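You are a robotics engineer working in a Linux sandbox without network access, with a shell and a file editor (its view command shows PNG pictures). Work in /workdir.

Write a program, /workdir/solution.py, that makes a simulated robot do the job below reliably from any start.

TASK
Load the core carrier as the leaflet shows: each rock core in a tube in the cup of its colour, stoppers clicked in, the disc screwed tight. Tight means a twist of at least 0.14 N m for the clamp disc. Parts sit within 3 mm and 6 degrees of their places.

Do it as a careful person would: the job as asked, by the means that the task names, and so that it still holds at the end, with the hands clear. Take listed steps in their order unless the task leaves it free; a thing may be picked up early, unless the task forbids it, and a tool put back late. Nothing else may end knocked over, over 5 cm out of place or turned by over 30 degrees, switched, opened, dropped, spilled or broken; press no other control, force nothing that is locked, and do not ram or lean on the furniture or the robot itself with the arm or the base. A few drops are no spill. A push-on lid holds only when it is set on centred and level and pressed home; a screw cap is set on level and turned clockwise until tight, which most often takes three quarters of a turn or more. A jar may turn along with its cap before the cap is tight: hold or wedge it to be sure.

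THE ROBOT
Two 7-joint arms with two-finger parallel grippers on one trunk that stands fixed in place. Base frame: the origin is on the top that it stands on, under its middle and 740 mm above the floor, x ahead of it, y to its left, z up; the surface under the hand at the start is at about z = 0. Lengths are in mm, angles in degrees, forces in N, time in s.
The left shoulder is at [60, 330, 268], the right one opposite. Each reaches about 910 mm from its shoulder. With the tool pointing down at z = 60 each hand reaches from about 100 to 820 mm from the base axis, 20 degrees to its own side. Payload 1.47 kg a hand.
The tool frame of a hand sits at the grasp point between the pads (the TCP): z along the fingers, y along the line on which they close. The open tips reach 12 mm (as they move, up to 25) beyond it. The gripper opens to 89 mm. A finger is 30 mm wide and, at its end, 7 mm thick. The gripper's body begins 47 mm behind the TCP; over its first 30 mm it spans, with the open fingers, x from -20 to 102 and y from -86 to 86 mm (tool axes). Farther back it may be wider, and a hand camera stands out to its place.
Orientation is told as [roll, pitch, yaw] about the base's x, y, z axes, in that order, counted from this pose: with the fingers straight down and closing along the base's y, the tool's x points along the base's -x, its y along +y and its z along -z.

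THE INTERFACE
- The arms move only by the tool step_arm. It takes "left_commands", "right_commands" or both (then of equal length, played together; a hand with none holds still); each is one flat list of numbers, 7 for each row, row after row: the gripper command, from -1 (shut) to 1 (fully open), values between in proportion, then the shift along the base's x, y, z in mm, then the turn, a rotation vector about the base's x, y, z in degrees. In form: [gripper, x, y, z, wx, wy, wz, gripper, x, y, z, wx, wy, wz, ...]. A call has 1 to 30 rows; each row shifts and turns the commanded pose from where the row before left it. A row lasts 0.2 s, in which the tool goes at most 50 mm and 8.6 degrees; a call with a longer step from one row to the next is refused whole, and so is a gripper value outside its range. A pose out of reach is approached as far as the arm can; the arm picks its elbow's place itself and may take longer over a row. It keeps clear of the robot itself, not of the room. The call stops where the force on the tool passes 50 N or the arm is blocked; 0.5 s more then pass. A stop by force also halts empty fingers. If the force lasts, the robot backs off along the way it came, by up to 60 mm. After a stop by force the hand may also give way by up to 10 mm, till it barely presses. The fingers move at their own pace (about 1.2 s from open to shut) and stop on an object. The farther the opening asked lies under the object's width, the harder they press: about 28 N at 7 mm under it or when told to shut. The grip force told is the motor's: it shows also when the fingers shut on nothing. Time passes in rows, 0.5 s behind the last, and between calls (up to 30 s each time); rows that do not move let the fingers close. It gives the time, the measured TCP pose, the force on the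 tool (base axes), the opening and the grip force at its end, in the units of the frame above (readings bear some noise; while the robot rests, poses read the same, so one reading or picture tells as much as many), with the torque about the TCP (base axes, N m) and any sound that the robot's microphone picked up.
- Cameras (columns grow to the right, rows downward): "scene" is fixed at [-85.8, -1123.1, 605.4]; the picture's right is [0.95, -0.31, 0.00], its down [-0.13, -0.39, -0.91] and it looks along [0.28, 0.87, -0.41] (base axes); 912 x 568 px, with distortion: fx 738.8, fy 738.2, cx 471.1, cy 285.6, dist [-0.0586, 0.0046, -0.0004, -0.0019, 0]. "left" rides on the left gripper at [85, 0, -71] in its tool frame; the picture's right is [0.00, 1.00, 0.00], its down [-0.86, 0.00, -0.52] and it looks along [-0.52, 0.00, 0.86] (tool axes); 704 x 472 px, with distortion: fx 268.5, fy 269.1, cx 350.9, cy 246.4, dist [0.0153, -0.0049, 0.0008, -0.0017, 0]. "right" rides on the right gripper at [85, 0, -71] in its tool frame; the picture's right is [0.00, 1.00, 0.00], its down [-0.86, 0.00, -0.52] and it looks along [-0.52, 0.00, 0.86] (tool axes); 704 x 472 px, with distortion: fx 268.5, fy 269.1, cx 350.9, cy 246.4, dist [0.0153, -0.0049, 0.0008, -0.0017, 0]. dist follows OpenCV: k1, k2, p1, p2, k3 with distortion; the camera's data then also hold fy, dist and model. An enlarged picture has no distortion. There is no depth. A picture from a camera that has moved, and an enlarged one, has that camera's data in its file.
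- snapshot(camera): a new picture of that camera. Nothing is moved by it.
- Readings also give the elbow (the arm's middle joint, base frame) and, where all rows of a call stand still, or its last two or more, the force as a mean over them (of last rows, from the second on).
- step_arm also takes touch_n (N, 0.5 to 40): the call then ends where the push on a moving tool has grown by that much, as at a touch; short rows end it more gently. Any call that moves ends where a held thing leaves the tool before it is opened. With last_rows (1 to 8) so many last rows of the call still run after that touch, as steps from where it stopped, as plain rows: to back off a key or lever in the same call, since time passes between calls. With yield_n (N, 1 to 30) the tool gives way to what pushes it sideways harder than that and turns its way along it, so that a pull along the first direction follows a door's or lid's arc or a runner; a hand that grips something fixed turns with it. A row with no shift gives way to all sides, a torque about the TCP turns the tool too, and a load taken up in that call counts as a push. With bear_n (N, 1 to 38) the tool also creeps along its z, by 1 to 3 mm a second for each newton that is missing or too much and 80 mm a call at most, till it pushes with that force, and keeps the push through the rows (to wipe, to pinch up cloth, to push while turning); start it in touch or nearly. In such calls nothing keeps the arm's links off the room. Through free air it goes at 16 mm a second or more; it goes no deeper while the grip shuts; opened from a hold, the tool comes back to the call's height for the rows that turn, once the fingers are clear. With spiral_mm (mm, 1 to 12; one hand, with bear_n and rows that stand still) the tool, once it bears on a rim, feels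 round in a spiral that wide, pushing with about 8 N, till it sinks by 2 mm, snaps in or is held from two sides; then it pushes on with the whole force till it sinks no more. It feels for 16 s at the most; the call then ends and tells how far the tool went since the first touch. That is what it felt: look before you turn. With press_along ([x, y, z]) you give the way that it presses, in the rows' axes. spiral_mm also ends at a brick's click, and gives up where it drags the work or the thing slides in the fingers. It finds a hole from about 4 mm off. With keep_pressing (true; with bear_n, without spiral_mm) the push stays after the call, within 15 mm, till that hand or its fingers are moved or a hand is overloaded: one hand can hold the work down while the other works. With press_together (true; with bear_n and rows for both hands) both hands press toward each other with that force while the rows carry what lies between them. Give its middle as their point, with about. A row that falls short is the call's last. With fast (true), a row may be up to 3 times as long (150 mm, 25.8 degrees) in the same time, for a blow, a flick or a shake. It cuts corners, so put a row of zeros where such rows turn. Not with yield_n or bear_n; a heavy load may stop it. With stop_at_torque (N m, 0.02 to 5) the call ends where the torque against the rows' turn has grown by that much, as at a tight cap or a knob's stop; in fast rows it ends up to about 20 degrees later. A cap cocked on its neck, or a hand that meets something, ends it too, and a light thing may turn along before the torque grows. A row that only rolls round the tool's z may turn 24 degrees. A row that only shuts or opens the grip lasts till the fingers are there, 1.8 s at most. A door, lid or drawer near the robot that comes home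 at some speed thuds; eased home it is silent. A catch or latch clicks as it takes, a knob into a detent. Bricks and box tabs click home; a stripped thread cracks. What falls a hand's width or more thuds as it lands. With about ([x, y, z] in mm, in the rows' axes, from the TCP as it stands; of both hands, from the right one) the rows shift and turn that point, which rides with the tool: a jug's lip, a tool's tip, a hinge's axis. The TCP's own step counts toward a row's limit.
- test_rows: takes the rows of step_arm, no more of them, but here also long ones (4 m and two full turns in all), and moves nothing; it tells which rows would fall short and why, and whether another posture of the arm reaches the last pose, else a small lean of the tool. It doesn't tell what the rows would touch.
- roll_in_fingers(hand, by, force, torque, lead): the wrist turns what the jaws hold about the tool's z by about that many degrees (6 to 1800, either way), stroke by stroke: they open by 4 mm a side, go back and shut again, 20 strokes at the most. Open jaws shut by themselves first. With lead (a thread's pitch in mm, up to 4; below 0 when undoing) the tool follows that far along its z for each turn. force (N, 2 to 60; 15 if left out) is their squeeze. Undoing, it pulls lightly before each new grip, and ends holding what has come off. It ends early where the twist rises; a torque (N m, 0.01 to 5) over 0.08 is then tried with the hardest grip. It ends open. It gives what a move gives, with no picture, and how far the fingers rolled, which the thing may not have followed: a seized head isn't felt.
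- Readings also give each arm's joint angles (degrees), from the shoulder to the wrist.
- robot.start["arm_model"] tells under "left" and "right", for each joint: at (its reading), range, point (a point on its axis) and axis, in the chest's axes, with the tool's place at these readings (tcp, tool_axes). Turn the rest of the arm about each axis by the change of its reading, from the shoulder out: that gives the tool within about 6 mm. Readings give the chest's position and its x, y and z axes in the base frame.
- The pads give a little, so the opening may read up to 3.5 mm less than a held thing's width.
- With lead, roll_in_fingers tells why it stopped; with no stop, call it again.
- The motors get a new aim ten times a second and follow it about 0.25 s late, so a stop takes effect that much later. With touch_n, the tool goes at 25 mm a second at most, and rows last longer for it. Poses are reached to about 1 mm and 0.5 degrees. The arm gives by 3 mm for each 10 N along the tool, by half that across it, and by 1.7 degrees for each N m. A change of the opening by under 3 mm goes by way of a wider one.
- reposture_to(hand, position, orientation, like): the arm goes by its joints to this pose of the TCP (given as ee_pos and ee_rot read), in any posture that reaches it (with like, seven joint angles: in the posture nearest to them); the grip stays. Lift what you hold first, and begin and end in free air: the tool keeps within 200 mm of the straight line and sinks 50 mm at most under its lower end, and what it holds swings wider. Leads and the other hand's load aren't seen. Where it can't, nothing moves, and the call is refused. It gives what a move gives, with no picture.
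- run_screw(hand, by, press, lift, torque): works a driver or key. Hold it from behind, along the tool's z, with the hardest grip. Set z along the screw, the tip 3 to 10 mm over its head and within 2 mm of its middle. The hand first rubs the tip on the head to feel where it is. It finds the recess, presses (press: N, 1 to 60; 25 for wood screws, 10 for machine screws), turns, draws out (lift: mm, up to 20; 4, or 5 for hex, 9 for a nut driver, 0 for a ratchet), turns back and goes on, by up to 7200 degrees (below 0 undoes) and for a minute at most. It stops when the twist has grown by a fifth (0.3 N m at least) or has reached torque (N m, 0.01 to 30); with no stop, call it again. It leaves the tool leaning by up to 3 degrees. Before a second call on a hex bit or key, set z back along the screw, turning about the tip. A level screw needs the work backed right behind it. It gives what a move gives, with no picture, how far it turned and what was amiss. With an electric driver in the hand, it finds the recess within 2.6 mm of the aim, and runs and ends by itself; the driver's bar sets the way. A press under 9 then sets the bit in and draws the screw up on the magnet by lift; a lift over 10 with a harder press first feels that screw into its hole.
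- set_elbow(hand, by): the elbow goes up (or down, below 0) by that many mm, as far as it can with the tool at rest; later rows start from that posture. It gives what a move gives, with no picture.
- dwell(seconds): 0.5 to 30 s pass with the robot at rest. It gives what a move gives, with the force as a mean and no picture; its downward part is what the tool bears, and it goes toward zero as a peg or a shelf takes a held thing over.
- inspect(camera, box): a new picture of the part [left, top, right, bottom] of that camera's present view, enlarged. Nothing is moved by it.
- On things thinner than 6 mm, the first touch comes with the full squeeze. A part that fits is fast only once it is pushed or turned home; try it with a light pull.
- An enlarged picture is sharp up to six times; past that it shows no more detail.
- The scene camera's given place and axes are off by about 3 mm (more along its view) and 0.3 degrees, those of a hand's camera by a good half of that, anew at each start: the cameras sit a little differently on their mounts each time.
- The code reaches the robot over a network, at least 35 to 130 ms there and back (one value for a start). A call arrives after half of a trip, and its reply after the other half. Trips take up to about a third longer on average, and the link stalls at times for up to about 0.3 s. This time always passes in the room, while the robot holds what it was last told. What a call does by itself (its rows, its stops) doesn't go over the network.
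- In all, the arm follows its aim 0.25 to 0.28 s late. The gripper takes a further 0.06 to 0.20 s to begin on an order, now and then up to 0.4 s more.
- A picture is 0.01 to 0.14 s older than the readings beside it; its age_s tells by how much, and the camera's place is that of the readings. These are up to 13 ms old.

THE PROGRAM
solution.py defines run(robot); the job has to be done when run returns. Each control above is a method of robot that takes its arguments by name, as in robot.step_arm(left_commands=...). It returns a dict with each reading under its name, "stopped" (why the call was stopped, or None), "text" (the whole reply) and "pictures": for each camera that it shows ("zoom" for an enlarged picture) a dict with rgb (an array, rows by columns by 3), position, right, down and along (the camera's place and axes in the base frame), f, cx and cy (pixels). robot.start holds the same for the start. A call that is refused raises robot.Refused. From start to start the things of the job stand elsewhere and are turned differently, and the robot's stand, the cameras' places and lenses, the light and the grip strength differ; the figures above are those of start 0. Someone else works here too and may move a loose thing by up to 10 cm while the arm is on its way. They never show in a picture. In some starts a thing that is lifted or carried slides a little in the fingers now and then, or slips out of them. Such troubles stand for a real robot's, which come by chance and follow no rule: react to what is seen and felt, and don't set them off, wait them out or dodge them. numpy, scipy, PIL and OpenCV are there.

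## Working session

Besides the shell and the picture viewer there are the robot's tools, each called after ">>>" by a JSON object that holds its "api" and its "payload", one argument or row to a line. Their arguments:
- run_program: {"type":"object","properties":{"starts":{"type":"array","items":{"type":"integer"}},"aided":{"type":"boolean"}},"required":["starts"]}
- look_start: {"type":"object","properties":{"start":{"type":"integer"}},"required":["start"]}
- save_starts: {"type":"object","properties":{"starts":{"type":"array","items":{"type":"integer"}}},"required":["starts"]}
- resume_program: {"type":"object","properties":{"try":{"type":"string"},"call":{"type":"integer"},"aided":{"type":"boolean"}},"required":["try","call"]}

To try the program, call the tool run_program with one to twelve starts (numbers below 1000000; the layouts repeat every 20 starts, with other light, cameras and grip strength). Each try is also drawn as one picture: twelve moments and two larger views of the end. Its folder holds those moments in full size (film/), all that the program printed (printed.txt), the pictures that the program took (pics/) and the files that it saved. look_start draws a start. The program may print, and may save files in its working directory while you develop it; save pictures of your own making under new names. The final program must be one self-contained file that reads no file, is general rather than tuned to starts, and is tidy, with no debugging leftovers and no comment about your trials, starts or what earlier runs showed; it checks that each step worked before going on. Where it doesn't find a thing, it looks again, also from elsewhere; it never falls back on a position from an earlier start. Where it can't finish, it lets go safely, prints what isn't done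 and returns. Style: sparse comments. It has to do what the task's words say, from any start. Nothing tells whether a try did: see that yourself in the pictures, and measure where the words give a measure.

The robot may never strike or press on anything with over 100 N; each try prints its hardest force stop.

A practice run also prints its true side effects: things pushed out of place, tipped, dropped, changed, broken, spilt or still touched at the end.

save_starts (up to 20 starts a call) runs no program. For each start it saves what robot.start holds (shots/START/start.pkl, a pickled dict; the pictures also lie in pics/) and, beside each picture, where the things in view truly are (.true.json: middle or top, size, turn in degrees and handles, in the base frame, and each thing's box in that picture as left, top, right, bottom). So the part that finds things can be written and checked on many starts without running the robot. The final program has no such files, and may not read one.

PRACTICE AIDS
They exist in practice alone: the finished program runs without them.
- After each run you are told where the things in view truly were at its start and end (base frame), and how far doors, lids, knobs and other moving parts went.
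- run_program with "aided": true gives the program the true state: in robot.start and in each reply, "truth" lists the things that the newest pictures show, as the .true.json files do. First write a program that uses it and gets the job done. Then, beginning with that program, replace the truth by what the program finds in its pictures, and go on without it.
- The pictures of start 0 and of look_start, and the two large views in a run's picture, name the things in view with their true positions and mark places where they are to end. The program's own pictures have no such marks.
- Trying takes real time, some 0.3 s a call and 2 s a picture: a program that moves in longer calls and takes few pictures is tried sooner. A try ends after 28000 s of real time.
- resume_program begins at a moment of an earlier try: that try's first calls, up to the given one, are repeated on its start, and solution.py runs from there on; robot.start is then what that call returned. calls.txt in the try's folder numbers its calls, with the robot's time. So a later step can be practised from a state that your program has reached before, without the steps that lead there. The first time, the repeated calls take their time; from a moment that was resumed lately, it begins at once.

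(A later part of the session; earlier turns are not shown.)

>>> {"api": "run_program", "payload": {
  "starts": [78,79,61,62,63,64],
  "aided": true
}}

```text
start 78: the program ran to its end; ended at 594 s after 468 calls; force stops 0; side effects: none; picture: runs/012_start78/film.png
truly, at the start (base frame, mm): core tube middle [148.0, 154.0, 29.0], turned -141.0 degrees; core tube middle [293.0, 251.0, 29.0], turned -98.0 degrees; core tube middle [327.0, 142.0, 29.0], turned -10.0 degrees; white rock core middle [167.0, 49.0, 22.0], turned 62.0 degrees; core tube middle [380.0, 363.0, 29.0], turned 116.0 degrees; green rock core middle [173.0, -30.0, 22.0], turned -159.0 degrees; tube stopper middle [244.0, 118.0, 10.0], turned -61.0 degrees; tube stopper middle [287.0, -98.0, 10.0], turned 71.0 degrees; tube stopper middle [276.0, -177.0, 10.0], turned -98.0 degrees; clamp disc middle [266.0, -279.0, 12.0], turned 102.0 degrees; core carrier leaflet middle [534.0, 37.0, 133.0], turned -93.0 degrees
truly, at the end (base frame, mm): core tube middle [249.0, -25.0, 35.0], turned -141.0 degrees; red rock core middle [301.0, -26.0, 32.0], turned 115.0 degrees; core tube middle [250.0, 26.0, 35.0], turned -127.0 degrees; black rock core middle [300.0, 26.0, 32.0], turned -41.0 degrees; core tube middle [301.0, 26.0, 35.0], turned -10.0 degrees; white rock core middle [250.0, 25.0, 32.0], turned 80.0 degrees; core tube middle [300.0, -26.0, 35.0], turned 69.0 degrees; green rock core middle [249.0, -25.0, 32.0], turned -178.0 degrees; tube stopper middle [250.0, 26.0, 67.0], turned -157.0 degrees; tube stopper middle [301.0, 26.0, 67.0], turned -91.0 degrees; tube stopper middle [249.0, -25.0, 67.0], turned 56.0 degrees; clamp disc middle [275.0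, 0.0, 88.0], turned 133.0 degrees
#468 END {'black': 3, 'white': 3, 'green': 3, 'red': 3} True 594.2 cpu 30

start 79: the program ran to its end; ended at 746 s after 530 calls; force stops 0; side effects: none; picture: runs/012_start79/film.png
truly, at the start (base frame, mm): core tube middle [90.0, -132.0, 29.0], turned -167.0 degrees; red rock core middle [290.0, -254.0, 22.0], turned 63.0 degrees; core tube middle [326.0, -168.0, 29.0], turned 76.0 degrees; black rock core middle [258.0, -31.0, 22.0], turned -68.0 degrees; core tube middle [132.0, -244.0, 29.0], turned -23.0 degrees; white rock core middle [172.0, -473.0, 22.0], turned 75.0 degrees; core tube middle [351.0, 117.0, 29.0], turned -78.0 degrees; green rock core middle [48.0, -224.0, 22.0], turned 175.0 degrees; tube stopper middle [-23.0, -123.0, 10.0], turned -160.0 degrees; tube stopper middle [219.0, 149.0, 10.0], turned 91.0 degrees; tube stopper middle [234.0, 53.0, 10.0], turned 141.0 degrees; tube stopper middle [112.0, 113.0, 10.0], turned -124.0 degrees; clamp disc middle [218.0, -347.0, 12.0], turned 166.0 degrees; core carrier leaflet middle [511.0, -171.0, 133.0], turned -90.0 degrees
truly, at the end (base frame, mm): core tube middle [199.0, -125.0, 35.0], turned -167.0 degrees; red rock core middle [251.0, -175.0, 32.0], turned 21.0 degrees; core tube middle [199.0, -175.0, 35.0], turned -68.0 degrees; white rock core middle [199.0, -124.0, 32.0], turned -105.0 degrees; core tube middle [250.0, -175.0, 35.0], turned -123.0 degrees; tube stopper middle [199.0, -175.0, 67.0], turned 65.0 degrees; tube stopper middle [250.0, -175.0, 67.0], turned -30.0 degrees; tube stopper middle [199.0, -125.0, 67.0], turned 146.0 degrees; clamp disc middle [225.0, -150.0, 88.0], turned -149.0 degrees
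#329 TROUBLE the stopper is not between the fingers
#530 END {'black': 3, 'white': 3, 'green': 3, 'red': 3} True 746.2 cpu 35

start 61: the program ran to its end; ended at 718 s after 540 calls; force stops 0; side effects: cc stopper1 on the floor; picture: runs/012_start61/film.png
truly, at the start (base frame, mm): core tube middle [164.0, -70.0, 29.0], turned -167.0 degrees; red rock core middle [245.0, -183.0, 22.0], turned -169.0 degrees; core tube middle [246.0, -3.0, 29.0], turned 34.0 degrees; black rock core middle [358.0, -170.0, 22.0], turned -143.0 degrees; core tube middle [413.0, -14.0, 29.0], turned -92.0 degrees; white rock core middle [401.0, 29.0, 22.0], turned 111.0 degrees; core tube middle [441.0, -79.0, 29.0], turned -16.0 degrees; green rock core middle [51.0, -90.0, 22.0], turned -103.0 degrees; tube stopper middle [151.0, 0.0, 10.0], turned -174.0 degrees; tube stopper middle [89.0, 102.0, 10.0], turned 41.0 degrees; tube stopper middle [282.0, 126.0, 10.0], turned -64.0 degrees; tube stopper middle [458.0, -168.0, 10.0], turned 141.0 degrees; clamp disc middle [511.0, -319.0, 12.0], turned 54.0 degrees; core carrier leaflet middle [604.0, -17.0, 133.0], turned -89.0 degrees
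truly, at the end (base frame, mm): core tube middle [300.0, -25.0, 35.0], turned -106.0 degrees; red rock core middle [350.0, -76.0, 32.0], turned -163.0 degrees; core tube middle [350.0, -25.0, 35.0], turned 19.0 degrees; black rock core middle [350.0, -25.0, 32.0], turned -123.0 degrees; core tube middle [351.0, -75.0, 35.0], turned 150.0 degrees; white rock core middle [300.0, -24.0, 32.0], turned 170.0 degrees; core tube middle [300.0, -76.0, 35.0], turned 0.0 degrees; green rock core middle [300.0, -77.0, 32.0], turned -158.0 degrees; tube stopper middle [300.0, -25.0, 67.0], turned -158.0 degrees; tube stopper middle [-404.0, 120.0, -725.0], turned 0.0 degrees; tube stopper middle [351.0, -75.0, 67.0], turned -64.0 degrees; tube stopper middle [350.0, -25.0, 67.0], turned 141.0 degrees; clamp disc middle [325.0, -50.0, 88.0], turned -56.0 degrees
#386 TROUBLE the stopper slipped out of the fingers
#444 TROUBLE the stopper is not between the fingers
#540 END {'black': 3, 'white': 3, 'green': 3, 'red': 3} True 718.3 cpu 34

start 62: the program ran to its end; ended at 900 s after 607 calls; force stops 0; side effects: none; picture: runs/012_start62/film.png
truly, at the start (base frame, mm): core tube middle [147.0, -96.0, 29.0], turned -82.0 degrees; red rock core middle [448.0, -220.0, 22.0], turned 123.0 degrees; core tube middle [422.0, 24.0, 29.0], turned 122.0 degrees; black rock core middle [268.0, -162.0, 22.0], turned 17.0 degrees; core tube middle [368.0, 53.0, 29.0], turned 104.0 degrees; white rock core middle [448.0, -133.0, 22.0], turned -72.0 degrees; core tube middle [94.0, 48.0, 29.0], turned -25.0 degrees; green rock core middle [223.0, -44.0, 22.0], turned 19.0 degrees; tube stopper middle [277.0, 48.0, 10.0], turned -122.0 degrees; tube stopper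 middle [268.0, 217.0, 10.0], turned 138.0 degrees; tube stopper middle [485.0, 41.0, 10.0], turned 100.0 degrees; tube stopper middle [407.0, 106.0, 10.0], turned -75.0 degrees; clamp disc middle [311.0, -331.0, 12.0], turned -46.0 degrees; core carrier leaflet middle [614.0, -50.0, 133.0], turned -90.0 degrees
truly, at the end (base frame, mm): core tube middle [351.0, -75.0, 35.0], turned 93.0 degrees; red rock core middle [314.0, -586.0, 10.0], turned -150.0 degrees; core tube middle [351.0, -24.0, 35.0], turned 122.0 degrees; black rock core middle [351.0, -24.0, 32.0], turned -23.0 degrees; core tube middle [300.0, -25.0, 35.0], turned 29.0 degrees; white rock core middle [300.0, -26.0, 32.0], turned 3.0 degrees; core tube middle [300.0, -75.0, 35.0], turned -70.0 degrees; green rock core middle [299.0, -74.0, 32.0], turned -26.0 degrees; tube stopper middle [277.0, 48.0, 10.0], turned -122.0 degrees; tube stopper middle [268.0, 217.0, 10.0], turned 138.0 degrees; tube stopper middle [485.0, 41.0, 10.0], turned 100.0 degrees; tube stopper middle [407.0, 106.0, 10.0], turned -75.0 degrees; clamp disc middle [311.0, -331.0, 12.0], turned -46.0 degrees
#90 TROUBLE the tube slipped out of the fingers
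#133 FALLEN tube [331.83  55.04  14.  ] [-0.96 -0.28  0.  ] 0.4
#148 TROUBLE the tube slipped out of the fingers
#193 FALLEN tube [331.83  55.04  14.  ] [-0.96 -0.28  0.  ] 0.4
#193 FALLEN tube [165.34 -42.41  14.  ] [ 0.85 -0.53  0.  ] 0.39
#508 TROUBLE the red does not go in
#517 TROUBLE the red does not go in
#526 TROUBLE the red does not go in
#535 TROUBLE the red does not go in
#549 TROUBLE the red does not go in
#563 TROUBLE the red does not go in
#573 TROUBLE the red does not go in
#584 TROUBLE the red does not go in
#596 TROUBLE the red does not go in
#605 TROUBLE the red does not go in
#607 Not finished: the red slipped out of the fingers
#607 END {'black': 2, 'white': 2, 'green': 2, 'red': 1} False 899.6 cpu 41

start 63: the program ran to its end; ended at 638 s after 457 calls; force stops 0; side effects: none; picture: runs/012_start63/film.png
truly, at the start (base frame, mm): core tube middle [230.0, 244.0, 29.0], turned 25.0 degrees; red rock core middle [229.0, -164.0, 22.0], turned -35.0 degrees; core tube middle [143.0, 175.0, 29.0], turned -65.0 degrees; black rock core middle [426.0, -235.0, 22.0], turned 87.0 degrees; core tube middle [43.0, -121.0, 29.0], turned 64.0 degrees; white rock core middle [358.0, -32.0, 22.0], turned 125.0 degrees; core tube middle [365.0, 31.0, 29.0], turned -53.0 degrees; green rock core middle [265.0, -213.0, 22.0], turned -127.0 degrees; tube stopper middle [286.0, 173.0, 10.0], turned -55.0 degrees; tube stopper middle [190.0, 26.0, 10.0], turned 40.0 degrees; tube stopper middle [309.0, 26.0, 10.0], turned 154.0 degrees; tube stopper middle [451.0, 238.0, 10.0], turned 176.0 degrees; clamp disc middle [236.0, -321.0, 12.0], turned 106.0 degrees; core carrier leaflet middle [564.0, -50.0, 133.0], turned -90.0 degrees
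truly, at the end (base frame, mm): core tube middle [250.0, -75.0, 35.0], turned -19.0 degrees; red rock core middle [300.0, -75.0, 32.0], turned -24.0 degrees; core tube middle [249.0, -24.0, 35.0], turned -170.0 degrees; black rock core middle [301.0, -24.0, 32.0], turned 85.0 degrees; core tube middle [301.0, -75.0, 35.0], turned 137.0 degrees; white rock core middle [250.0, -25.0, 32.0], turned -179.0 degrees; core tube middle [301.0, -24.0, 35.0], turned -59.0 degrees; green rock core middle [251.0, -75.0, 32.0], turned -165.0 degrees; tube stopper middle [249.0, -24.0, 67.0], turned -70.0 degrees; tube stopper middle [301.0, -24.0, 67.0], turned -35.0 degrees; tube stopper middle [250.0, -75.0, 67.0], turned 79.0 degrees; tube stopper middle [301.0, -75.0, 67.0], turned 146.0 degrees; clamp disc middle [275.0, -50.0, 88.0], turned 165.0 degrees
#457 END {'black': 3, 'white': 3, 'green': 3, 'red': 3} True 637.8 cpu 30

start 64: the program ran to its end; ended at 726 s after 549 calls; force stops 0; side effects: none; picture: runs/012_start64/film.png
truly, at the start (base frame, mm): core tube middle [180.0, 297.0, 29.0], turned -132.0 degrees; red rock core middle [342.0, -80.0, 22.0], turned -13.0 degrees; core tube middle [368.0, 389.0, 29.0], turned -106.0 degrees; black rock core middle [103.0, -103.0, 22.0], turned 101.0 degrees; core tube middle [241.0, 216.0, 29.0], turned -129.0 degrees; white rock core middle [440.0, -90.0, 22.0], turned 107.0 degrees; core tube middle [255.0, 291.0, 29.0], turned 147.0 degrees; green rock core middle [155.0, -31.0, 22.0], turned 158.0 degrees; tube stopper middle [351.0, 450.0, 10.0], turned 101.0 degrees; tube stopper middle [522.0, 270.0, 10.0], turned 69.0 degrees; tube stopper middle [433.0, 130.0, 10.0], turned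 161.0 degrees; clamp disc middle [409.0, -273.0, 12.0], turned 58.0 degrees; core carrier leaflet middle [611.0, -8.0, 133.0], turned -89.0 degrees
truly, at the end (base frame, mm): core tube middle [351.0, 76.0, 35.0], turned -52.0 degrees; red rock core middle [351.0, 25.0, 32.0], turned 51.0 degrees; core tube middle [350.0, 24.0, 35.0], turned -166.0 degrees; black rock core middle [351.0, 76.0, 32.0], turned -171.0 degrees; core tube middle [299.0, 24.0, 35.0], turned -143.0 degrees; white rock core middle [299.0, 75.0, 32.0], turned -176.0 degrees; core tube middle [299.0, 75.0, 35.0], turned -153.0 degrees; green rock core middle [299.0, 24.0, 32.0], turned 127.0 degrees; tube stopper middle [299.0, 75.0, 67.0], turned 26.0 degrees; tube stopper middle [299.0, 24.0, 67.0], turned -51.0 degrees; tube stopper middle [350.0, 24.0, 67.0], turned 147.0 degrees; tube stopper middle [351.0, 76.0, 67.0], turned -141.0 degrees; clamp disc middle [325.0, 50.0, 88.0], turned 110.0 degrees
#549 END {'black': 3, 'white': 3, 'green': 3, 'red': 3} True 726.0 cpu 33
```

```bash
cd /workdir && ls && wc -l src/*.py && cat build.sh tr.sh && cat src/a_head.py src/b_geom.py src/c_arm.py
```

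```text
all_truth.txt
best_dev_1.py
build.sh
col1.py
ex_data.py
ex_reach.py
exlib.py
geo1.py
kin1.py
maps.py
pics
runs
shots
solution.py
src
start0
t0.py
t1.py
t2.py
t3.py
t4.py
t5.py
t6.py
tr.sh
vt.py
   12 src/a_head.py
   97 src/b_geom.py
  205 src/c_arm.py
  126 src/d_shapes.py
  214 src/e_view.py
  174 src/f_find.py
   79 src/g_room.py
  145 src/h_plan.py
  394 src/i_job.py
   46 src/z_dev.py
 1492 total
#!/bin/bash
# ./build.sh [final]
cd /workdir
if [ "$1" = final ]; then cat src/[a-y]_*.py | grep -v '# DEV$' > solution.py; else cat src/[a-z]_*.py > solution.py; fi
python -c "import ast;ast.parse(open('solution.py').read())" && wc -l solution.py
#!/bin/bash
# tr.sh dir [from to] : trace
if [ -z "$2" ]; then grep -v '^#[0-9]*     \.' $1/trace.txt | grep -v '  part' | cut -c1-200; else awk -F'[# ]' -v a=$2 -v b=$3 '$2>=a && $2<=b' $1/trace.txt | cut -c1-${4:-220}; fi
"""Loads the core carrier: tubes, rock cores, stoppers, then the clamp disc."""
import copy
from dataclasses import dataclass, field
from itertools import islice, product

import cv2
import numpy as np
from scipy import ndimage, optimize
from scipy.spatial.transform import Rotation

X, Y, Z = np.eye(3)
DOWN = np.diag([-1.0, 1.0, -1.0])


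# ---------------------------------------------------------------- geometry

def turn(axis, degrees):
    return Rotation.from_rotvec(np.asarray(axis) * degrees, degrees=True).as_matrix()


def rotvec(R):
    return Rotation.from_matrix(R).as_rotvec(degrees=True)


def unit(v):
    return v / (np.linalg.norm(v, axis=-1, keepdims=True) + 1e-12)


def wrap(degrees):
    return (degrees + 180) % 360 - 180


def bearing(v):
    return np.degrees(np.arctan2(v[1], v[0]))


def heading(degrees):
    return np.array([np.cos(np.radians(degrees)), np.sin(np.radians(degrees)), 0.0])


def at_height(p, z):
    return np.array([p[0], p[1], z], float)


def gap(a, b):
    return float(np.hypot(a[0] - b[0], a[1] - b[1]))


def tool(yaw, lean=0.0):
    """Tool axes, pointing down; a positive lean brings the camera over the TCP."""
    return turn(Z, yaw) @ turn(Y, lean) @ DOWN


def yaw_of(R):
    return bearing(R[:, 1]) - 90


def tip_reach(opening):
    return float(np.interp(opening, [20, 28, 45, 60, 75, 89], [25.2, 25, 23.7, 21.4, 17.7, 12.2]))


def beads(a, b, radius, n):
    return np.c_[np.linspace(a, b, n), np.full(n, radius)]


def hand_spheres(opening):
    """The gripper's body and camera (the first 17) and its fingers, as spheres [x, y, z, r] in the tool frame."""
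    tip, half = tip_reach(opening), opening / 2
    out = [beads([0, -36, -70], [0, 36, -70], 24, 4), beads([0, -25, -105], [0, 25, -105], 38, 2),
           beads([0, 0, -140], [-45, 0, -120], 36, 2), beads([0, 0, -180], [0, 0, -220], 40, 2),
           beads([75, 0, -96], [45, 0, -118], 16, 3), *(beads([82, y, -86], [99, y, -75], 15, 2) for y in (-10, 10))]
    for s in (-1, 1):
        out += [beads([x, s * (half + 4), tip - 3], [x, s * (half + 4), tip - 44], 4.5, 6)
                for x in (-11.5, -4, 4, 11.5)]
        out += [beads([x, s * (half + 10), tip - 13], [x, s * (half + 10), tip - 44], 5.5, 5)
                for x in (-4.5, 4.5)]
        out.append(beads([0, s * (half + 15), tip - 50], [0, s * (48 + half * 0.55), -66], 14, 4))
    return np.vstack(out)


def moved(spheres, p, R):
    return np.c_[spheres[:, :3] @ R.T + p, spheres[:, 3]]


def clear_of_posts(spheres, posts):
    """Least distance of the spheres to upright cylinders [x, y, r, top]."""
    if not len(posts):
        return np.inf
    posts = np.asarray(posts, float)
    side = np.linalg.norm(spheres[:, None, :2] - posts[:, :2], axis=2) - posts[:, 2]
    over = spheres[:, 2:3] - posts[:, 3]
    d = np.hypot(side.clip(0), over.clip(0)) + np.maximum(side, over).clip(None, 0)
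    return float((d - spheres[:, 3:]).min())


def clear_of_spheres(a, b):
    d = np.linalg.norm(a[:, None, :3] - b[:, :3], axis=2)
    return float((d - a[:, 3:] - b[:, 3]).min())


# The robot's own stand: camera mast with its foot and bracket, and the arms' columns.
MAST = np.vstack([beads([0, 0, 130], [-290, 0, 1000], 21, 36), beads([50, 0, 125], [-90, 0, 125], 31, 7)])
STAND = [(0, 0, 54, 52), (0, 0, 40, 120)] + [post for y in (330, -330) for post in
                                             ((60, y, 64, 12), (60, y, 47, 300), (0, y, 25, 50))]


def column(shoulder):
    """The lower part of an arm, with the berth that the other arm gives it."""
    return np.vstack([beads(at_height(shoulder, 0), at_height(shoulder, 200), 72, 6), [[*shoulder, 115]]])


# ---------------------------------------------------------------- arms

class Trouble(Exception):
    """A step did not go as planned."""


class Rig:
    def __init__(self, robot):
        self.robot, self.state = robot, robot.start
        self.heard = []
        self.arms = [Arm(self, "left"), Arm(self, "right")]

    def call(self, name, **arguments):
        try:
            reply = getattr(self.robot, name)(**arguments)
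        except self.robot.Refused as refusal:
            raise Trouble(f"{name} was refused: {refusal}") from None
        if "left_ee_pos" in reply:
            self.state = reply
        self.heard += [text for text in reply["text"].splitlines() if text.startswith("heard")]
        dev_call(self, name, arguments, reply)  # DEV
        return reply

    def other(self, arm):
        return self.arms[arm is self.arms[0]]


class Arm:
    def __init__(self, rig, side):
        self.rig, self.side = rig, side
        self.sign = 1 if side == "left" else -1
        model = rig.robot.start["arm_model"][side]
        chest = np.array(rig.robot.start["chest position"], float)
        self.zero = np.array(model["at"], float)
        self.limits = np.array(model["range"], float)
        self.points = np.array(model["point"], float) + chest
        self.axes = unit(np.array(model["axis"], float))
        self.skews = np.array([np.cross(np.eye(3), a) for a in self.axes])
        self.tcp = np.array(model["tcp"], float) + chest
        self.tool_axes = Rotation.from_matrix(np.array(model["tool_axes"]).T).as_matrix()
        self.shoulder = self.points[0]
        self.grip = 1.0
        self.load = None
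        self.mount, self.table_tint = np.zeros(3), None
        self.lens = rig.robot.start["pictures"][side]
        self.camera_pos = (self.lens["position"] - self.pos) @ self.R
        self.camera_axes = np.array([self.lens[k] for k in ("right", "down", "along")]) @ self.R

    def reading(self, name):
        return np.array(self.rig.state[f"{self.side}_{name}"], float)

    pos = property(lambda self: self.reading("ee_pos"))
    R = property(lambda self: Rotation.from_euler("xyz", self.reading("ee_rot"), degrees=True).as_matrix() @ DOWN)
    joints = property(lambda self: self.reading("joint angles"))
    opening = property(lambda self: float(self.reading("opening")))
    force = property(lambda self: self.reading("ft_force"))

    def forward(self, q):
        """TCP, tool axes, and each joint's point and axis at the joint angles q."""
        a = np.radians(q - self.zero)[:, None, None]
        turns = np.eye(3) + np.sin(a) * self.skews + (1 - np.cos(a)) * self.skews @ self.skews
        R, t, points, axes = np.eye(3), np.zeros(3), [], []
        for Q, p, axis in zip(turns, self.points, self.axes):
            points.append(R @ p + t)
            axes.append(R @ axis)
            R = R @ Q
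            t = points[-1] - R @ p
        return R @ self.tcp + t, R @ self.tool_axes, np.array(points), np.array(axes)

    def solve(self, q, p, R, steps=3, free=1.0):
        """Least joint motion from q to a pose, as the arm itself makes it; None if out of reach."""
        q = np.array(q, float)
        for _ in range(steps + 1):
            p0, R0, points, axes = self.forward(q)
            error = np.r_[(p - p0) / 1000, np.radians(rotvec(R @ R0.T))]
            if np.abs(error).max() < 2e-3:
                inside = (q > self.limits[:, 0] + 2) & (q < self.limits[:, 1] - 2)
                return q if inside.all() else None
            J = np.vstack([np.cross(axes, p0 - points).T / 1000, axes.T]) * free
            step = np.degrees(J.T @ np.linalg.solve(J @ J.T + 1e-6 * np.eye(6), error))
            q += step * min(1, 25 / np.abs(step).max())
        return None

    def azimuth(self, p):
        return bearing(p - self.shoulder)

    def twist(self, p, R):
        """The tool's yaw against the arm's plane; 0 is the middle of the wrist's range."""
        return wrap(yaw_of(R) - self.azimuth(p) - 180)

    def upright_posture(self, p, R):
        """The posture with the elbow on top."""
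        seed = [-self.sign * self.azimuth(p), -10, 0, 130, 0, 60, self.sign * self.twist(p, R)]
        return self.solve(seed, p, R, 25, np.array([1, 1, 0, 1, 1, 1, 1]))

    def link_spheres(self, q):
        _, _, P, A = self.forward(q)
        bend = P[3] + (P[4] - P[3]) @ A[4] * A[4]
        knee = P[3] + P[4] - bend + 0.35 * (bend - P[3])
        return np.vstack([beads((P[1] + P[2]) / 2, P[3], 55, 3), beads(P[3], knee, 48, 3),
                          beads(knee, P[4], 42, 5), beads(P[4], P[6], 45, 3)])

    def send(self, steps, **options):
        """Plays rows of shift and turn, 30 to a call; returns why it stopped, if it did."""
        for i in range(0, len(steps), 30):
            rows = [float(v) for step in steps[i:i + 30] for v in (self.grip, *step)]
            reply = self.rig.call("step_arm", **{f"{self.side}_commands": rows}, **options)
            if self.load and self.opening < GRIPS[self.load.shape][0] - 6:
                kind, self.load = self.load.kind, None
                raise Trouble(f"the {kind} slipped out of the fingers")
            if reply["stopped"]:
                return reply["stopped"]
        return None

    def steps(self, poses):
        poses = [(self.pos, self.R)] + list(poses)
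        return [np.r_[p1 - p0, rotvec(R1 @ R0.T)] for (p0, R0), (p1, R1) in zip(poses, poses[1:])]

    def in_reach(self, legs):
        """Asks the robot whether it can follow these lists of poses, one after the other."""
        stride = 1
        while sum(-(-len(leg) // stride) for leg in legs) > 30:
            stride += 1
        steps = self.steps([pose for leg in legs for pose in leg[::-stride][::-1]])
        rows = [float(v) for step in steps for v in (self.grip, *step)]
        return "fall short" not in self.rig.call("test_rows", **{f"{self.side}_commands": rows})["text"]

    def off(self, p, R):
        return np.linalg.norm(self.pos - p), np.linalg.norm(rotvec(R @ self.R.T))

    def follow(self, poses):
        stopped = self.send(self.steps(poses))
        shift, angle = self.off(*poses[-1])
        if stopped or shift > 8 or angle > 3:
            raise Trouble(f"the {self.side} hand fell {shift:.0f} mm short: {stopped}")

    def go(self, p, R=None, pace=35):
        self.follow(line((self.pos, self.R), (p, self.R if R is None else R), pace))

    def feel(self, p, R=None, newton=4, pace=8):
        """Moves slowly to p; true if something was touched on the way."""
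        poses = line((self.pos, self.R), (p, self.R if R is None else R), pace)
        return bool(self.send(self.steps(poses), touch_n=newton))

    def settle(self, p, R, within=0.6):
        for gain in (1, 0.8, 0.7, 0.7, 0.7, 0.7):
            if gap(self.pos, p) < within and self.off(p, R)[0] < 1.2 and self.off(p, R)[1] < 0.6:
                break
            self.send([gain * step for step in self.steps(line((self.pos, self.R), (p, R), 10))])
        if self.off(p, R)[0] > 3:
            raise Trouble(f"the {self.side} hand does not come to its place")

    def rest(self):
        self.send([np.zeros(6)])

    def set_opening(self, opening):
        self.grip = float(np.clip(opening / 44.5 - 1, -1, 1))
        self.rest()

    def bear(self, newton, rows=3, **options):
        return self.send([np.zeros(6)] * rows, bear_n=newton, press_along=[0, 0, -1], **options)

    def look(self, at=None, width=110):
        """A picture of this hand's camera: the whole view, or so many mm round a point."""
        self.rest()
        if at is None:
            picture = self.rig.call("snapshot", camera=self.side)["pictures"][self.side]
        else:
            q = self.camera_axes @ ((at - self.pos) @ self.R - self.camera_pos)
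            size = np.array(np.shape(self.lens["rgb"])[1::-1])
            half = size / size[0] * np.clip(self.lens["f"] * width / 2 / q[2], 60, size[0] / 2 - 2)
            middle = (self.lens["f"] * q[:2] / q[2] + [self.lens["cx"], self.lens["cy"]]).clip(half, size - half)
            box = [int(v) for v in (*(middle - half), *(middle + half))]
            picture = self.rig.call("inspect", camera=self.side, box=box)["pictures"]["zoom"]
        view = View(picture, self.pos, self.R, self.opening, self.mount, self.table_tint)
        if at is None:
            self.table_tint = view.table
        dev_view(self, view)  # DEV
        return view


def line(start, end, pace=35):
    (p0, R0), (p1, R1) = start, end
    w = rotvec(R1 @ R0.T)
    n = int(max(np.linalg.norm(p1 - p0) / pace, np.linalg.norm(w) / 7.5)) + 1
    return [(p0 + (p1 - p0) * k / n, turn(w, k / n) @ R0) for k in range(1, n + 1)]


def swing(arm, start, end, round_shoulder):
    """Poses from start to end that keep the wrist's twist in its range."""
    (p0, R0), (p1, R1) = start, end
    polar = [np.array([gap(p, arm.shoulder), arm.azimuth(p), p[2]]) for p in (p0, p1)]
    yaw0 = polar[0][1] + 180 + arm.twist(p0, R0)
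    yaw1 = polar[1][1] + 180 + arm.twist(p1, R1)
    lean0, lean1 = turn(Z, -yaw0) @ R0, turn(Z, -yaw1) @ R1
    w = rotvec(lean1 @ lean0.T)
    n = int(max(np.linalg.norm(p1 - p0) / 28, np.hypot(yaw1 - yaw0, np.linalg.norm(w)) / 7.5)) + 1
    poses = []
    for s in np.arange(1, n + 1) / n:
        r, azimuth, z = polar[0] + s * (polar[1] - polar[0])
        p = at_height(arm.shoulder + r * heading(azimuth), z) if round_shoulder else p0 + s * (p1 - p0)
        poses.append((p, turn(Z, yaw0 + s * (yaw1 - yaw0)) @ turn(w, s) @ lean0))
    return poses
```

```bash
cd /workdir && cat src/d_shapes.py src/e_view.py
```

```text
# ---------------------------------------------------------------- the things

@dataclass(frozen=True)
class Shape:
    """A body of revolution about its z axis, with z = 0 at its foot."""
    radius: float
    height: float
    solids: tuple  # opaque (inner radius, outer radius, from z, to z)
    rings: tuple   # circular edges (radius, z)
    walls: tuple   # cylinder sides (radius, from z, to z)


TUBE = Shape(14, 58, ((0, 13.6, 1, 3.2), (10.6, 13.8, 50.3, 56.2), (12.2, 13.8, 56.2, 57.3)),
             ((13.7, 1), (13.85, 3.2), (13.9, 50.3), (13.95, 57.3), (12.1, 57.8), (10.55, 56.2), (10.55, 50.2)),
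             ((13.9, 3, 57),))
CORE = Shape(10, 44, ((0, 9.7, 1, 43), (0, 8.7, 0, 44)), ((8.75, 0), (9.75, 1), (9.75, 43), (8.75, 44)),
             ((9.75, 1, 43),))
STOPPER = Shape(14.5, 19, ((0, 14.3, 7.8, 18.1), (0, 13.3, 7, 19), (0, 10.1, 1.2, 7), (0, 8.9, 0, 1.2)),
                ((9, 0), (10.2, 1.2), (10.2, 6.9), (14.5, 7.8), (14.35, 18.1), (13.35, 19.1)),
                ((14.45, 8, 18), (10.2, 1.2, 7)))
DISC = Shape(46, 24, ((0, 45.4, 0.5, 3.8), (0, 15.8, 4, 23.3)),
             ((45.9, 0.5), (45.45, 3.8), (15.9, 4.15), (15.9, 23.3), (4.5, 23.95)), ((15.9, 4, 23.3),))
CUP = Shape(19, 25.5, ((14.4, 19, 6, 23.3), (16.4, 19, 23.3, 24.8)),
            ((19, 24.8), (16.4, 25.4), (14.4, 23.3), (14.3, 6), (19, 6)), ((19, 6, 24),))
POST = Shape(5.5, 95, ((0, 5.5, 6, 76), (0, 4, 76, 95)), (), ((5.5, 8, 74),))

CUPS = {colour: 36 * heading(at) for colour, at in (("black", 45), ("white", 135), ("green", 225), ("red", 315))}
SHAPES = {"tube": TUBE, "stopper": STOPPER, "disc": DISC, **{colour: CORE for colour in CUPS}}


@dataclass(eq=False)
class Body:
    shape: Shape
    origin: np.ndarray
    axis: np.ndarray = field(default_factory=Z.copy)
    kind: str = ""
    score: float = 0.0
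    detail: float = 1.0  # pixels to a mm in the picture that showed it

    @property
    def upright(self):
        return self.axis[2] > 0.9

    @property
    def middle(self):
        return self.origin + self.axis * self.shape.height / 2

    @property
    def frame(self):
        side = unit(np.cross(self.axis, X if abs(self.axis[0]) < 0.8 else Y))
        return np.column_stack([np.cross(side, self.axis), side, self.axis])

    def placed(self, p, R=np.eye(3)):
        return Body(self.shape, R @ self.origin + p, R @ self.axis, self.kind, self.score, self.detail)

    def turned(self, R):
        return self.placed(self.middle - R @ self.middle, R)

    def spheres(self):
        r, h = self.shape.radius, self.shape.height
        return beads(self.origin + self.axis * min(r, h / 2), self.origin + self.axis * max(h - r, h / 2), r + 2, 3)

    def posts(self):
        """Upright cylinders [x, y, r, top] that cover it."""
        if abs(self.axis[2]) < 0.9:
            ends = [self.origin + self.axis * z for z in np.linspace(6, self.shape.height - 6, 4)]
            return [(x, y, self.shape.radius + 1, z + self.shape.radius) for x, y, z in ends]
        top = self.middle[2] + self.shape.height / 2
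        if self.shape is DISC and self.upright:
            return [(*self.middle[:2], 46, top - 20), (*self.middle[:2], 16, top)]
        return [(*self.middle[:2], self.shape.radius, top)]

    def yaws(self, first):
        """The tool's yaws at which the fingers close across it."""
        return first + np.arange(0, 360, 15) if abs(self.axis[2]) > 0.9 else bearing(self.axis) + np.array([0, 180])

    def hides(self, points, eye):
        p = (points - self.origin) @ self.frame
        d = (eye - self.origin) @ self.frame - p
        d[:, 2] += 1e-9
        hit = np.zeros(len(p), bool)
        for inner, outer, low, high in self.shape.solids:
            t0, t1 = np.sort([(low + 0.05 - p[:, 2]) / d[:, 2], (high - 0.05 - p[:, 2]) / d[:, 2]], axis=0).clip(0, 1)
            nearest = (-(p * d)[:, :2].sum(1) / ((d[:, :2] ** 2).sum(1) + 1e-9)).clip(t0, t1)
            r0, r1, least = (np.linalg.norm((p + t[:, None] * d)[:, :2], axis=1) for t in (t0, t1, nearest))
            hit |= (t1 > t0) & (least < outer - 0.05) & (np.maximum(r0, r1) > inner + 0.05)
        return hit

    def edges(self, eye, spacing):
        """Points and tangents of all its edges and of its sides' outline as seen from eye."""
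        points, tangents = [], []
        for r, z in self.shape.rings:
            a = np.linspace(0, 2 * np.pi, int(2 * np.pi * r / spacing), endpoint=False)
            points.append(np.c_[r * np.cos(a), r * np.sin(a), np.full(len(a), z)])
            tangents.append(np.c_[-np.sin(a), np.cos(a), 0 * a])
        e = (eye - self.origin) @ self.frame
        for r, low, high in self.shape.walls:
            if np.hypot(*e[:2]) > 1.2 * r:
                for s in (-1, 1):
                    at = r * heading(bearing(e) + s * np.degrees(np.arccos(r / np.hypot(*e[:2]))))
                    z = np.arange(low + 1, high, spacing * np.linalg.norm(e) / np.hypot(*e[:2]))
                    points.append(at + z[:, None] * Z)
                    tangents.append(np.tile(Z, (len(z), 1)))
        if not points:
            return np.zeros((0, 3)), np.zeros((0, 3))
        return np.vstack(points) @ self.frame.T + self.origin, np.vstack(tangents) @ self.frame.T


# The ways that a part can come to rest: its axis' elevation, and the height of its middle.
RESTS = {TUBE: ((90, 29), (0, 14), (-90, 29)), CORE: ((90, 22), (0, 10)), DISC: ((90, 12),),
         STOPPER: ((90, 9.5), (0, 14.5), (32, 13.1), (-90, 9.5))}


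def resting(kind, p, way=0, azimuth=0):
    """A part on the table with its middle over p; upright by default."""
    shape = SHAPES[kind]
    elevation, height = RESTS[shape][way]
    axis = turn(Z, azimuth) @ turn(Y, -elevation) @ X
    return Body(shape, at_height(p, height) - axis * shape.height / 2, axis, kind)


def carrier_bodies(centre, yaw):
    cups = [Body(CUP, centre + turn(Z, yaw) @ at, kind=colour) for colour, at in CUPS.items()]
    return cups + [Body(POST, centre)]


# ---------------------------------------------------------------- pictures

# Log ratios red/green and blue/green, counted from those of the table top.
TINTS = [("table", 0, 0), ("table", -0.1, 0.08), ("grey", 0.17, -0.14), ("grey", 0.31, -0.22),
         ("green", 0, -0.52), ("green", -0.15, -0.5), ("red", 0.85, -0.38), ("red", 1.05, -0.42),
         ("stopper", 0.68, -0.62), ("stopper", 0.82, -0.85), ("stopper", 0.87, -1.1),
         ("disc", 0.33, -0.8), ("disc", 0.48, -1.15)]
LABELS = ["unseen", "table", "grey", "black", "green", "red", "stopper", "disc", "other"]


def label_of(kind):
    return LABELS.index("grey" if kind in ("tube", "white") else kind)


def sample(image, uv, mode=cv2.INTER_LINEAR):
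    flat = uv.reshape(-1, uv.shape[-2], 2).astype(np.float32)
    out = cv2.remap(image, flat, None, mode, borderMode=cv2.BORDER_CONSTANT)
    return out.reshape(uv.shape[:-1] + image.shape[2:])


class View:
    """A picture of a hand's camera; mount is the camera's offset from its given place."""

    def __init__(self, picture, hand_pos, hand_R, opening, mount=np.zeros(3), table=None):
        self.picture, self.hand_pos, self.hand_R, self.opening = picture, hand_pos, hand_R, opening
        self.rgb = np.asarray(picture["rgb"], np.float32)
        self.size = np.array(self.rgb.shape[1::-1])
        self.axes = Rotation.from_matrix([picture[k] for k in ("right", "down", "along")]).as_matrix()
        self.remount(mount)
        self.focal = np.array([picture["f"], picture.get("fy", picture["f"])])
        self.dist = np.asarray(picture.get("dist", np.zeros(5)), float)
        self.fingers = self.finger_mask()
        self.labels, self.light, self.table = self.colours(table)
        self.tensors = {}

    def remount(self, mount):
        self.eye = np.asarray(self.picture["position"], float) + self.hand_R @ mount

    def project(self, points):
        q = (points - self.eye) @ self.axes.T
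        x, y = (q[..., i] / q[..., 2].clip(1) for i in (0, 1))
        k1, k2, p1, p2, k3 = self.dist
        rr = (x * x + y * y).clip(0, 3.5)
        k = 1 + rr * (k1 + rr * (k2 + rr * k3))
        xy = (x * y).clip(-2, 2)
        uv = np.stack([x * k + 2 * p1 * xy + p2 * (rr + 2 * (x * x).clip(0, 3.5)),
                       y * k + 2 * p2 * xy + p1 * (rr + 2 * (y * y).clip(0, 3.5))], -1)
        return (uv * self.focal + [self.picture["cx"], self.picture["cy"]]).clip(-9000, 9000)

    def scale(self, p):
        """Pixels to a mm at p."""
        return self.focal[0] / max((p - self.eye) @ self.axes[2], 1)

    def finger_mask(self):
        mask = np.zeros(self.size[::-1], np.uint8)
        tip, half = tip_reach(self.opening), self.opening / 2
        boxes = [(17, half - 1, half + 9, tip - 50, tip + 1.5), (12, half, half + 17, tip - 50, tip - 6),
                 (16, half - 5, half + 22, -70, tip - 33), (20, 0, 90, -70, -44)]
        for x, y0, y1, z0, z1 in boxes:
            for s in (-1, 1):
                corners = np.array([(i, s * j, k) for i in (-x, x) for j in (y0, y1) for k in (z0, z1)])
                uv = self.project(corners @ self.hand_R.T + self.hand_pos)
                cv2.fillConvexPoly(mask, cv2.convexHull(uv.round().astype(np.int32)), 1)
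        return mask

    def colours(self, table):
        log = np.log(cv2.GaussianBlur(self.rgb, (0, 0), 0.7) + 4)
        tint = np.dstack([log[..., 0] - log[..., 1], log[..., 2] - log[..., 1], log.mean(2)])
        blue = (tint[..., 1] - tint[..., 0] > 0.33) & (log[..., 2] > 4.2) & (self.fingers == 0)
        if table is None or blue.mean() > 0.15:
            table = np.median(tint[blue] if blue.any() else tint.reshape(-1, 3), axis=0)
        tint -= table
        far = np.stack([np.hypot(tint[..., 0] - a, tint[..., 1] - b) for _, a, b in TINTS])
        labels = np.array([LABELS.index(t[0]) for t in TINTS], np.uint8)[far.argmin(0)]
        labels[far.min(0) > 0.3] = LABELS.index("other")
        dark = ((labels == LABELS.index("grey")) & (tint[..., 2] < -0.47)) | \
               ((labels == LABELS.index("table")) & (tint[..., 2] < -1.15))
        labels[dark] = LABELS.index("black")
        labels[self.fingers > 0] = 0
        return labels, np.ascontiguousarray(tint[..., 2]), table

    def labels_at(self, points):
        return sample(self.labels, self.project(points), cv2.INTER_NEAREST)

    def without(self, bodies):
        """The same view with these bodies blanked out."""
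        view = copy.copy(self)
        view.labels = self.labels.copy()
        for body in bodies:
            if (body.middle - self.eye) @ self.axes[2] > 60:
                hull = cv2.convexHull(self.project(body.edges(self.eye, 6)[0]).round().astype(np.int32))
                cv2.fillConvexPoly(view.labels, hull, 0)
                cv2.polylines(view.labels, [hull], True, 0, int(2 + 5 * self.scale(body.middle)))
        return view

    def tensor(self, blur):
        """For each pixel the edge's strength against its surroundings, at twice its angle."""
        blur = max(0.7, round(blur * 4) / 4)
        if blur not in self.tensors:
            image = cv2.GaussianBlur(np.log(self.rgb + 25), (0, 0), blur)
            gx, gy = (cv2.Sobel(image, cv2.CV_32F, *d, scale=blur / 8) for d in ((1, 0), (0, 1)))
            xx, yy, xy = (gx * gx).sum(2), (gy * gy).sum(2), (gx * gy).sum(2)
            level = 0.6 * (xx + yy) + cv2.GaussianBlur(xx + yy, (0, 0), 2.5 * blur + 1) + 0.012 ** 2
            self.tensors[blur] = np.dstack([xx - yy, 2 * xy]) / level[..., None]
        return self.tensors[blur]


class Outline:
    """The edges of some bodies that a view should show, to be laid over its picture."""

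    def __init__(self, view, bodies, blockers=()):
        self.view = view
        self.scale = view.scale(bodies[0].middle)
        parts = [body.edges(view.eye, np.clip(2.5 / self.scale, 1.2, 3.5)) for body in bodies]
        points, tangents = (np.vstack(x) for x in zip(*parts))
        shown = np.ones(len(points), bool)
        for body in (*bodies, *blockers):
            shown &= ~body.hides(points, view.eye)
        whole = shown.sum()
        uv = view.project(points)
        shown &= ((uv > 3) & (uv < view.size - 4)).all(1)
        between = np.abs((points - view.hand_pos) @ view.hand_R[:, 1]) < view.opening / 2 - 0.5
        shown &= between | (sample(view.fingers, uv, cv2.INTER_NEAREST) == 0)
        self.points, self.seen = points[shown], shown.sum() / max(whole, 1)
        u, v = unit(view.project(self.points + 0.1 * tangents[shown]) - uv[shown]).T
        self.normals = np.c_[v * v - u * u, -2 * u * v]

    def match(self, points, blur):
        """How well the picture's edges fit these points, about 0 to 1; blur is in mm."""
        if len(self.points) < 12:
            return np.zeros(points.shape[:-2])
        edges = sample(self.view.tensor(blur * self.scale), self.view.project(points))
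        return (edges * self.normals).sum(-1).mean(-1)

    def search(self, reach, step, axes=(X, Y)):
        """The best shift within reach, and its match."""
        a = np.arange(-reach, reach + 1e-6, step)
        shifts = np.array([i * axes[0] + j * axes[1] for i in a for j in a])
        scores = self.match(self.points + shifts[:, None], step * 0.6)
        return shifts[scores.argmax()], float(scores.max())


def climb(score, start, steps):
    start, steps = np.asarray(start, float), np.asarray(steps, float)
    simplex = np.vstack([np.zeros(len(start)), np.eye(len(start))])
    result = optimize.minimize(lambda x: -score(start + x * steps), simplex[0], method="Nelder-Mead",
                               options={"initial_simplex": simplex, "xatol": 0.02, "fatol": 1e-4})
    return start + result.x * steps, -float(result.fun)


def locate(view, body, reach, blockers=()):
    """The body shifted and turned on the table to where the view shows it."""
    body = body.placed(Outline(view, [body], blockers).search(reach, 0.5)[0])
    level = float(abs(body.axis[2]) < 0.9)
    for blur in (0.6, 0.2):
        outline, middle = Outline(view, [body], blockers), body.middle

        def score(d):
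            return outline.match((outline.points - middle) @ turn(Z, level * d[2]).T + middle + [*d[:2], 0], blur)

        d, match = climb(score, np.zeros(3), blur * np.array([1, 1, 6]))
        body = body.turned(turn(Z, level * d[2])).placed([*d[:2], 0])
    body.score = match if outline.seen > 0.4 else 0.0
    return body


def locate_held(view, load, far=False):
    """The load where the view shows it between the fingers: slid along the pads or tipped."""
    p, R = view.hand_pos, view.hand_R
    pivot = np.array([0, 0, tip_reach(view.opening) - 8])

    def change(d):
        tip = turn(Y, d[2])
        return pivot - tip @ pivot + [d[0], 0, d[1]], tip

    if far:
        trials = []
        for tipped in range(-40, 41, 4):
            trial = load.placed(*change([0, 0, tipped]))
            shift, score = Outline(view, [trial.placed(p, R)]).search(12, 1, (R[:, 0], R[:, 2]))
            trials.append((score - abs(tipped) / 1000, trial.placed(shift @ R)))
        load = max(trials, key=lambda trial: trial[0])[1]
    for blur in (0.8, 0.4, 0.2):
        outline = Outline(view, [load.placed(p, R)])
        local = (outline.points - p) @ R

        def score(d):
            shift, tip = change(d)
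            return outline.match((local @ tip.T + shift) @ R.T + p, blur)

        d, match = climb(score, np.zeros(3), blur * np.array([1, 1, 2]))
        load = load.placed(*change(d))
    load.score = match
    return load


def fit_carrier(view, centre, yaw):
    """The carrier's middle (with its seeming height), yaw and match in one view."""
    centre = centre + Outline(view, carrier_bodies(centre, yaw)).search(8, 0.8)[0]
    for blur in (0.7, 0.35, 0.2):
        outline = Outline(view, carrier_bodies(centre, yaw))
        ray = unit(centre + 20 * Z - view.eye)

        def shift(d):
            return d[0] * X + d[1] * Y + d[2] * ray

        def score(d):
            return outline.match((outline.points - centre) @ turn(Z, d[3]).T + centre + shift(d), blur)

        d, match = climb(score, np.zeros(4), blur * np.array([1, 1, 5, 2]))
        centre, yaw = centre + shift(d), yaw + d[3]
    return centre, yaw, match * outline.seen
```

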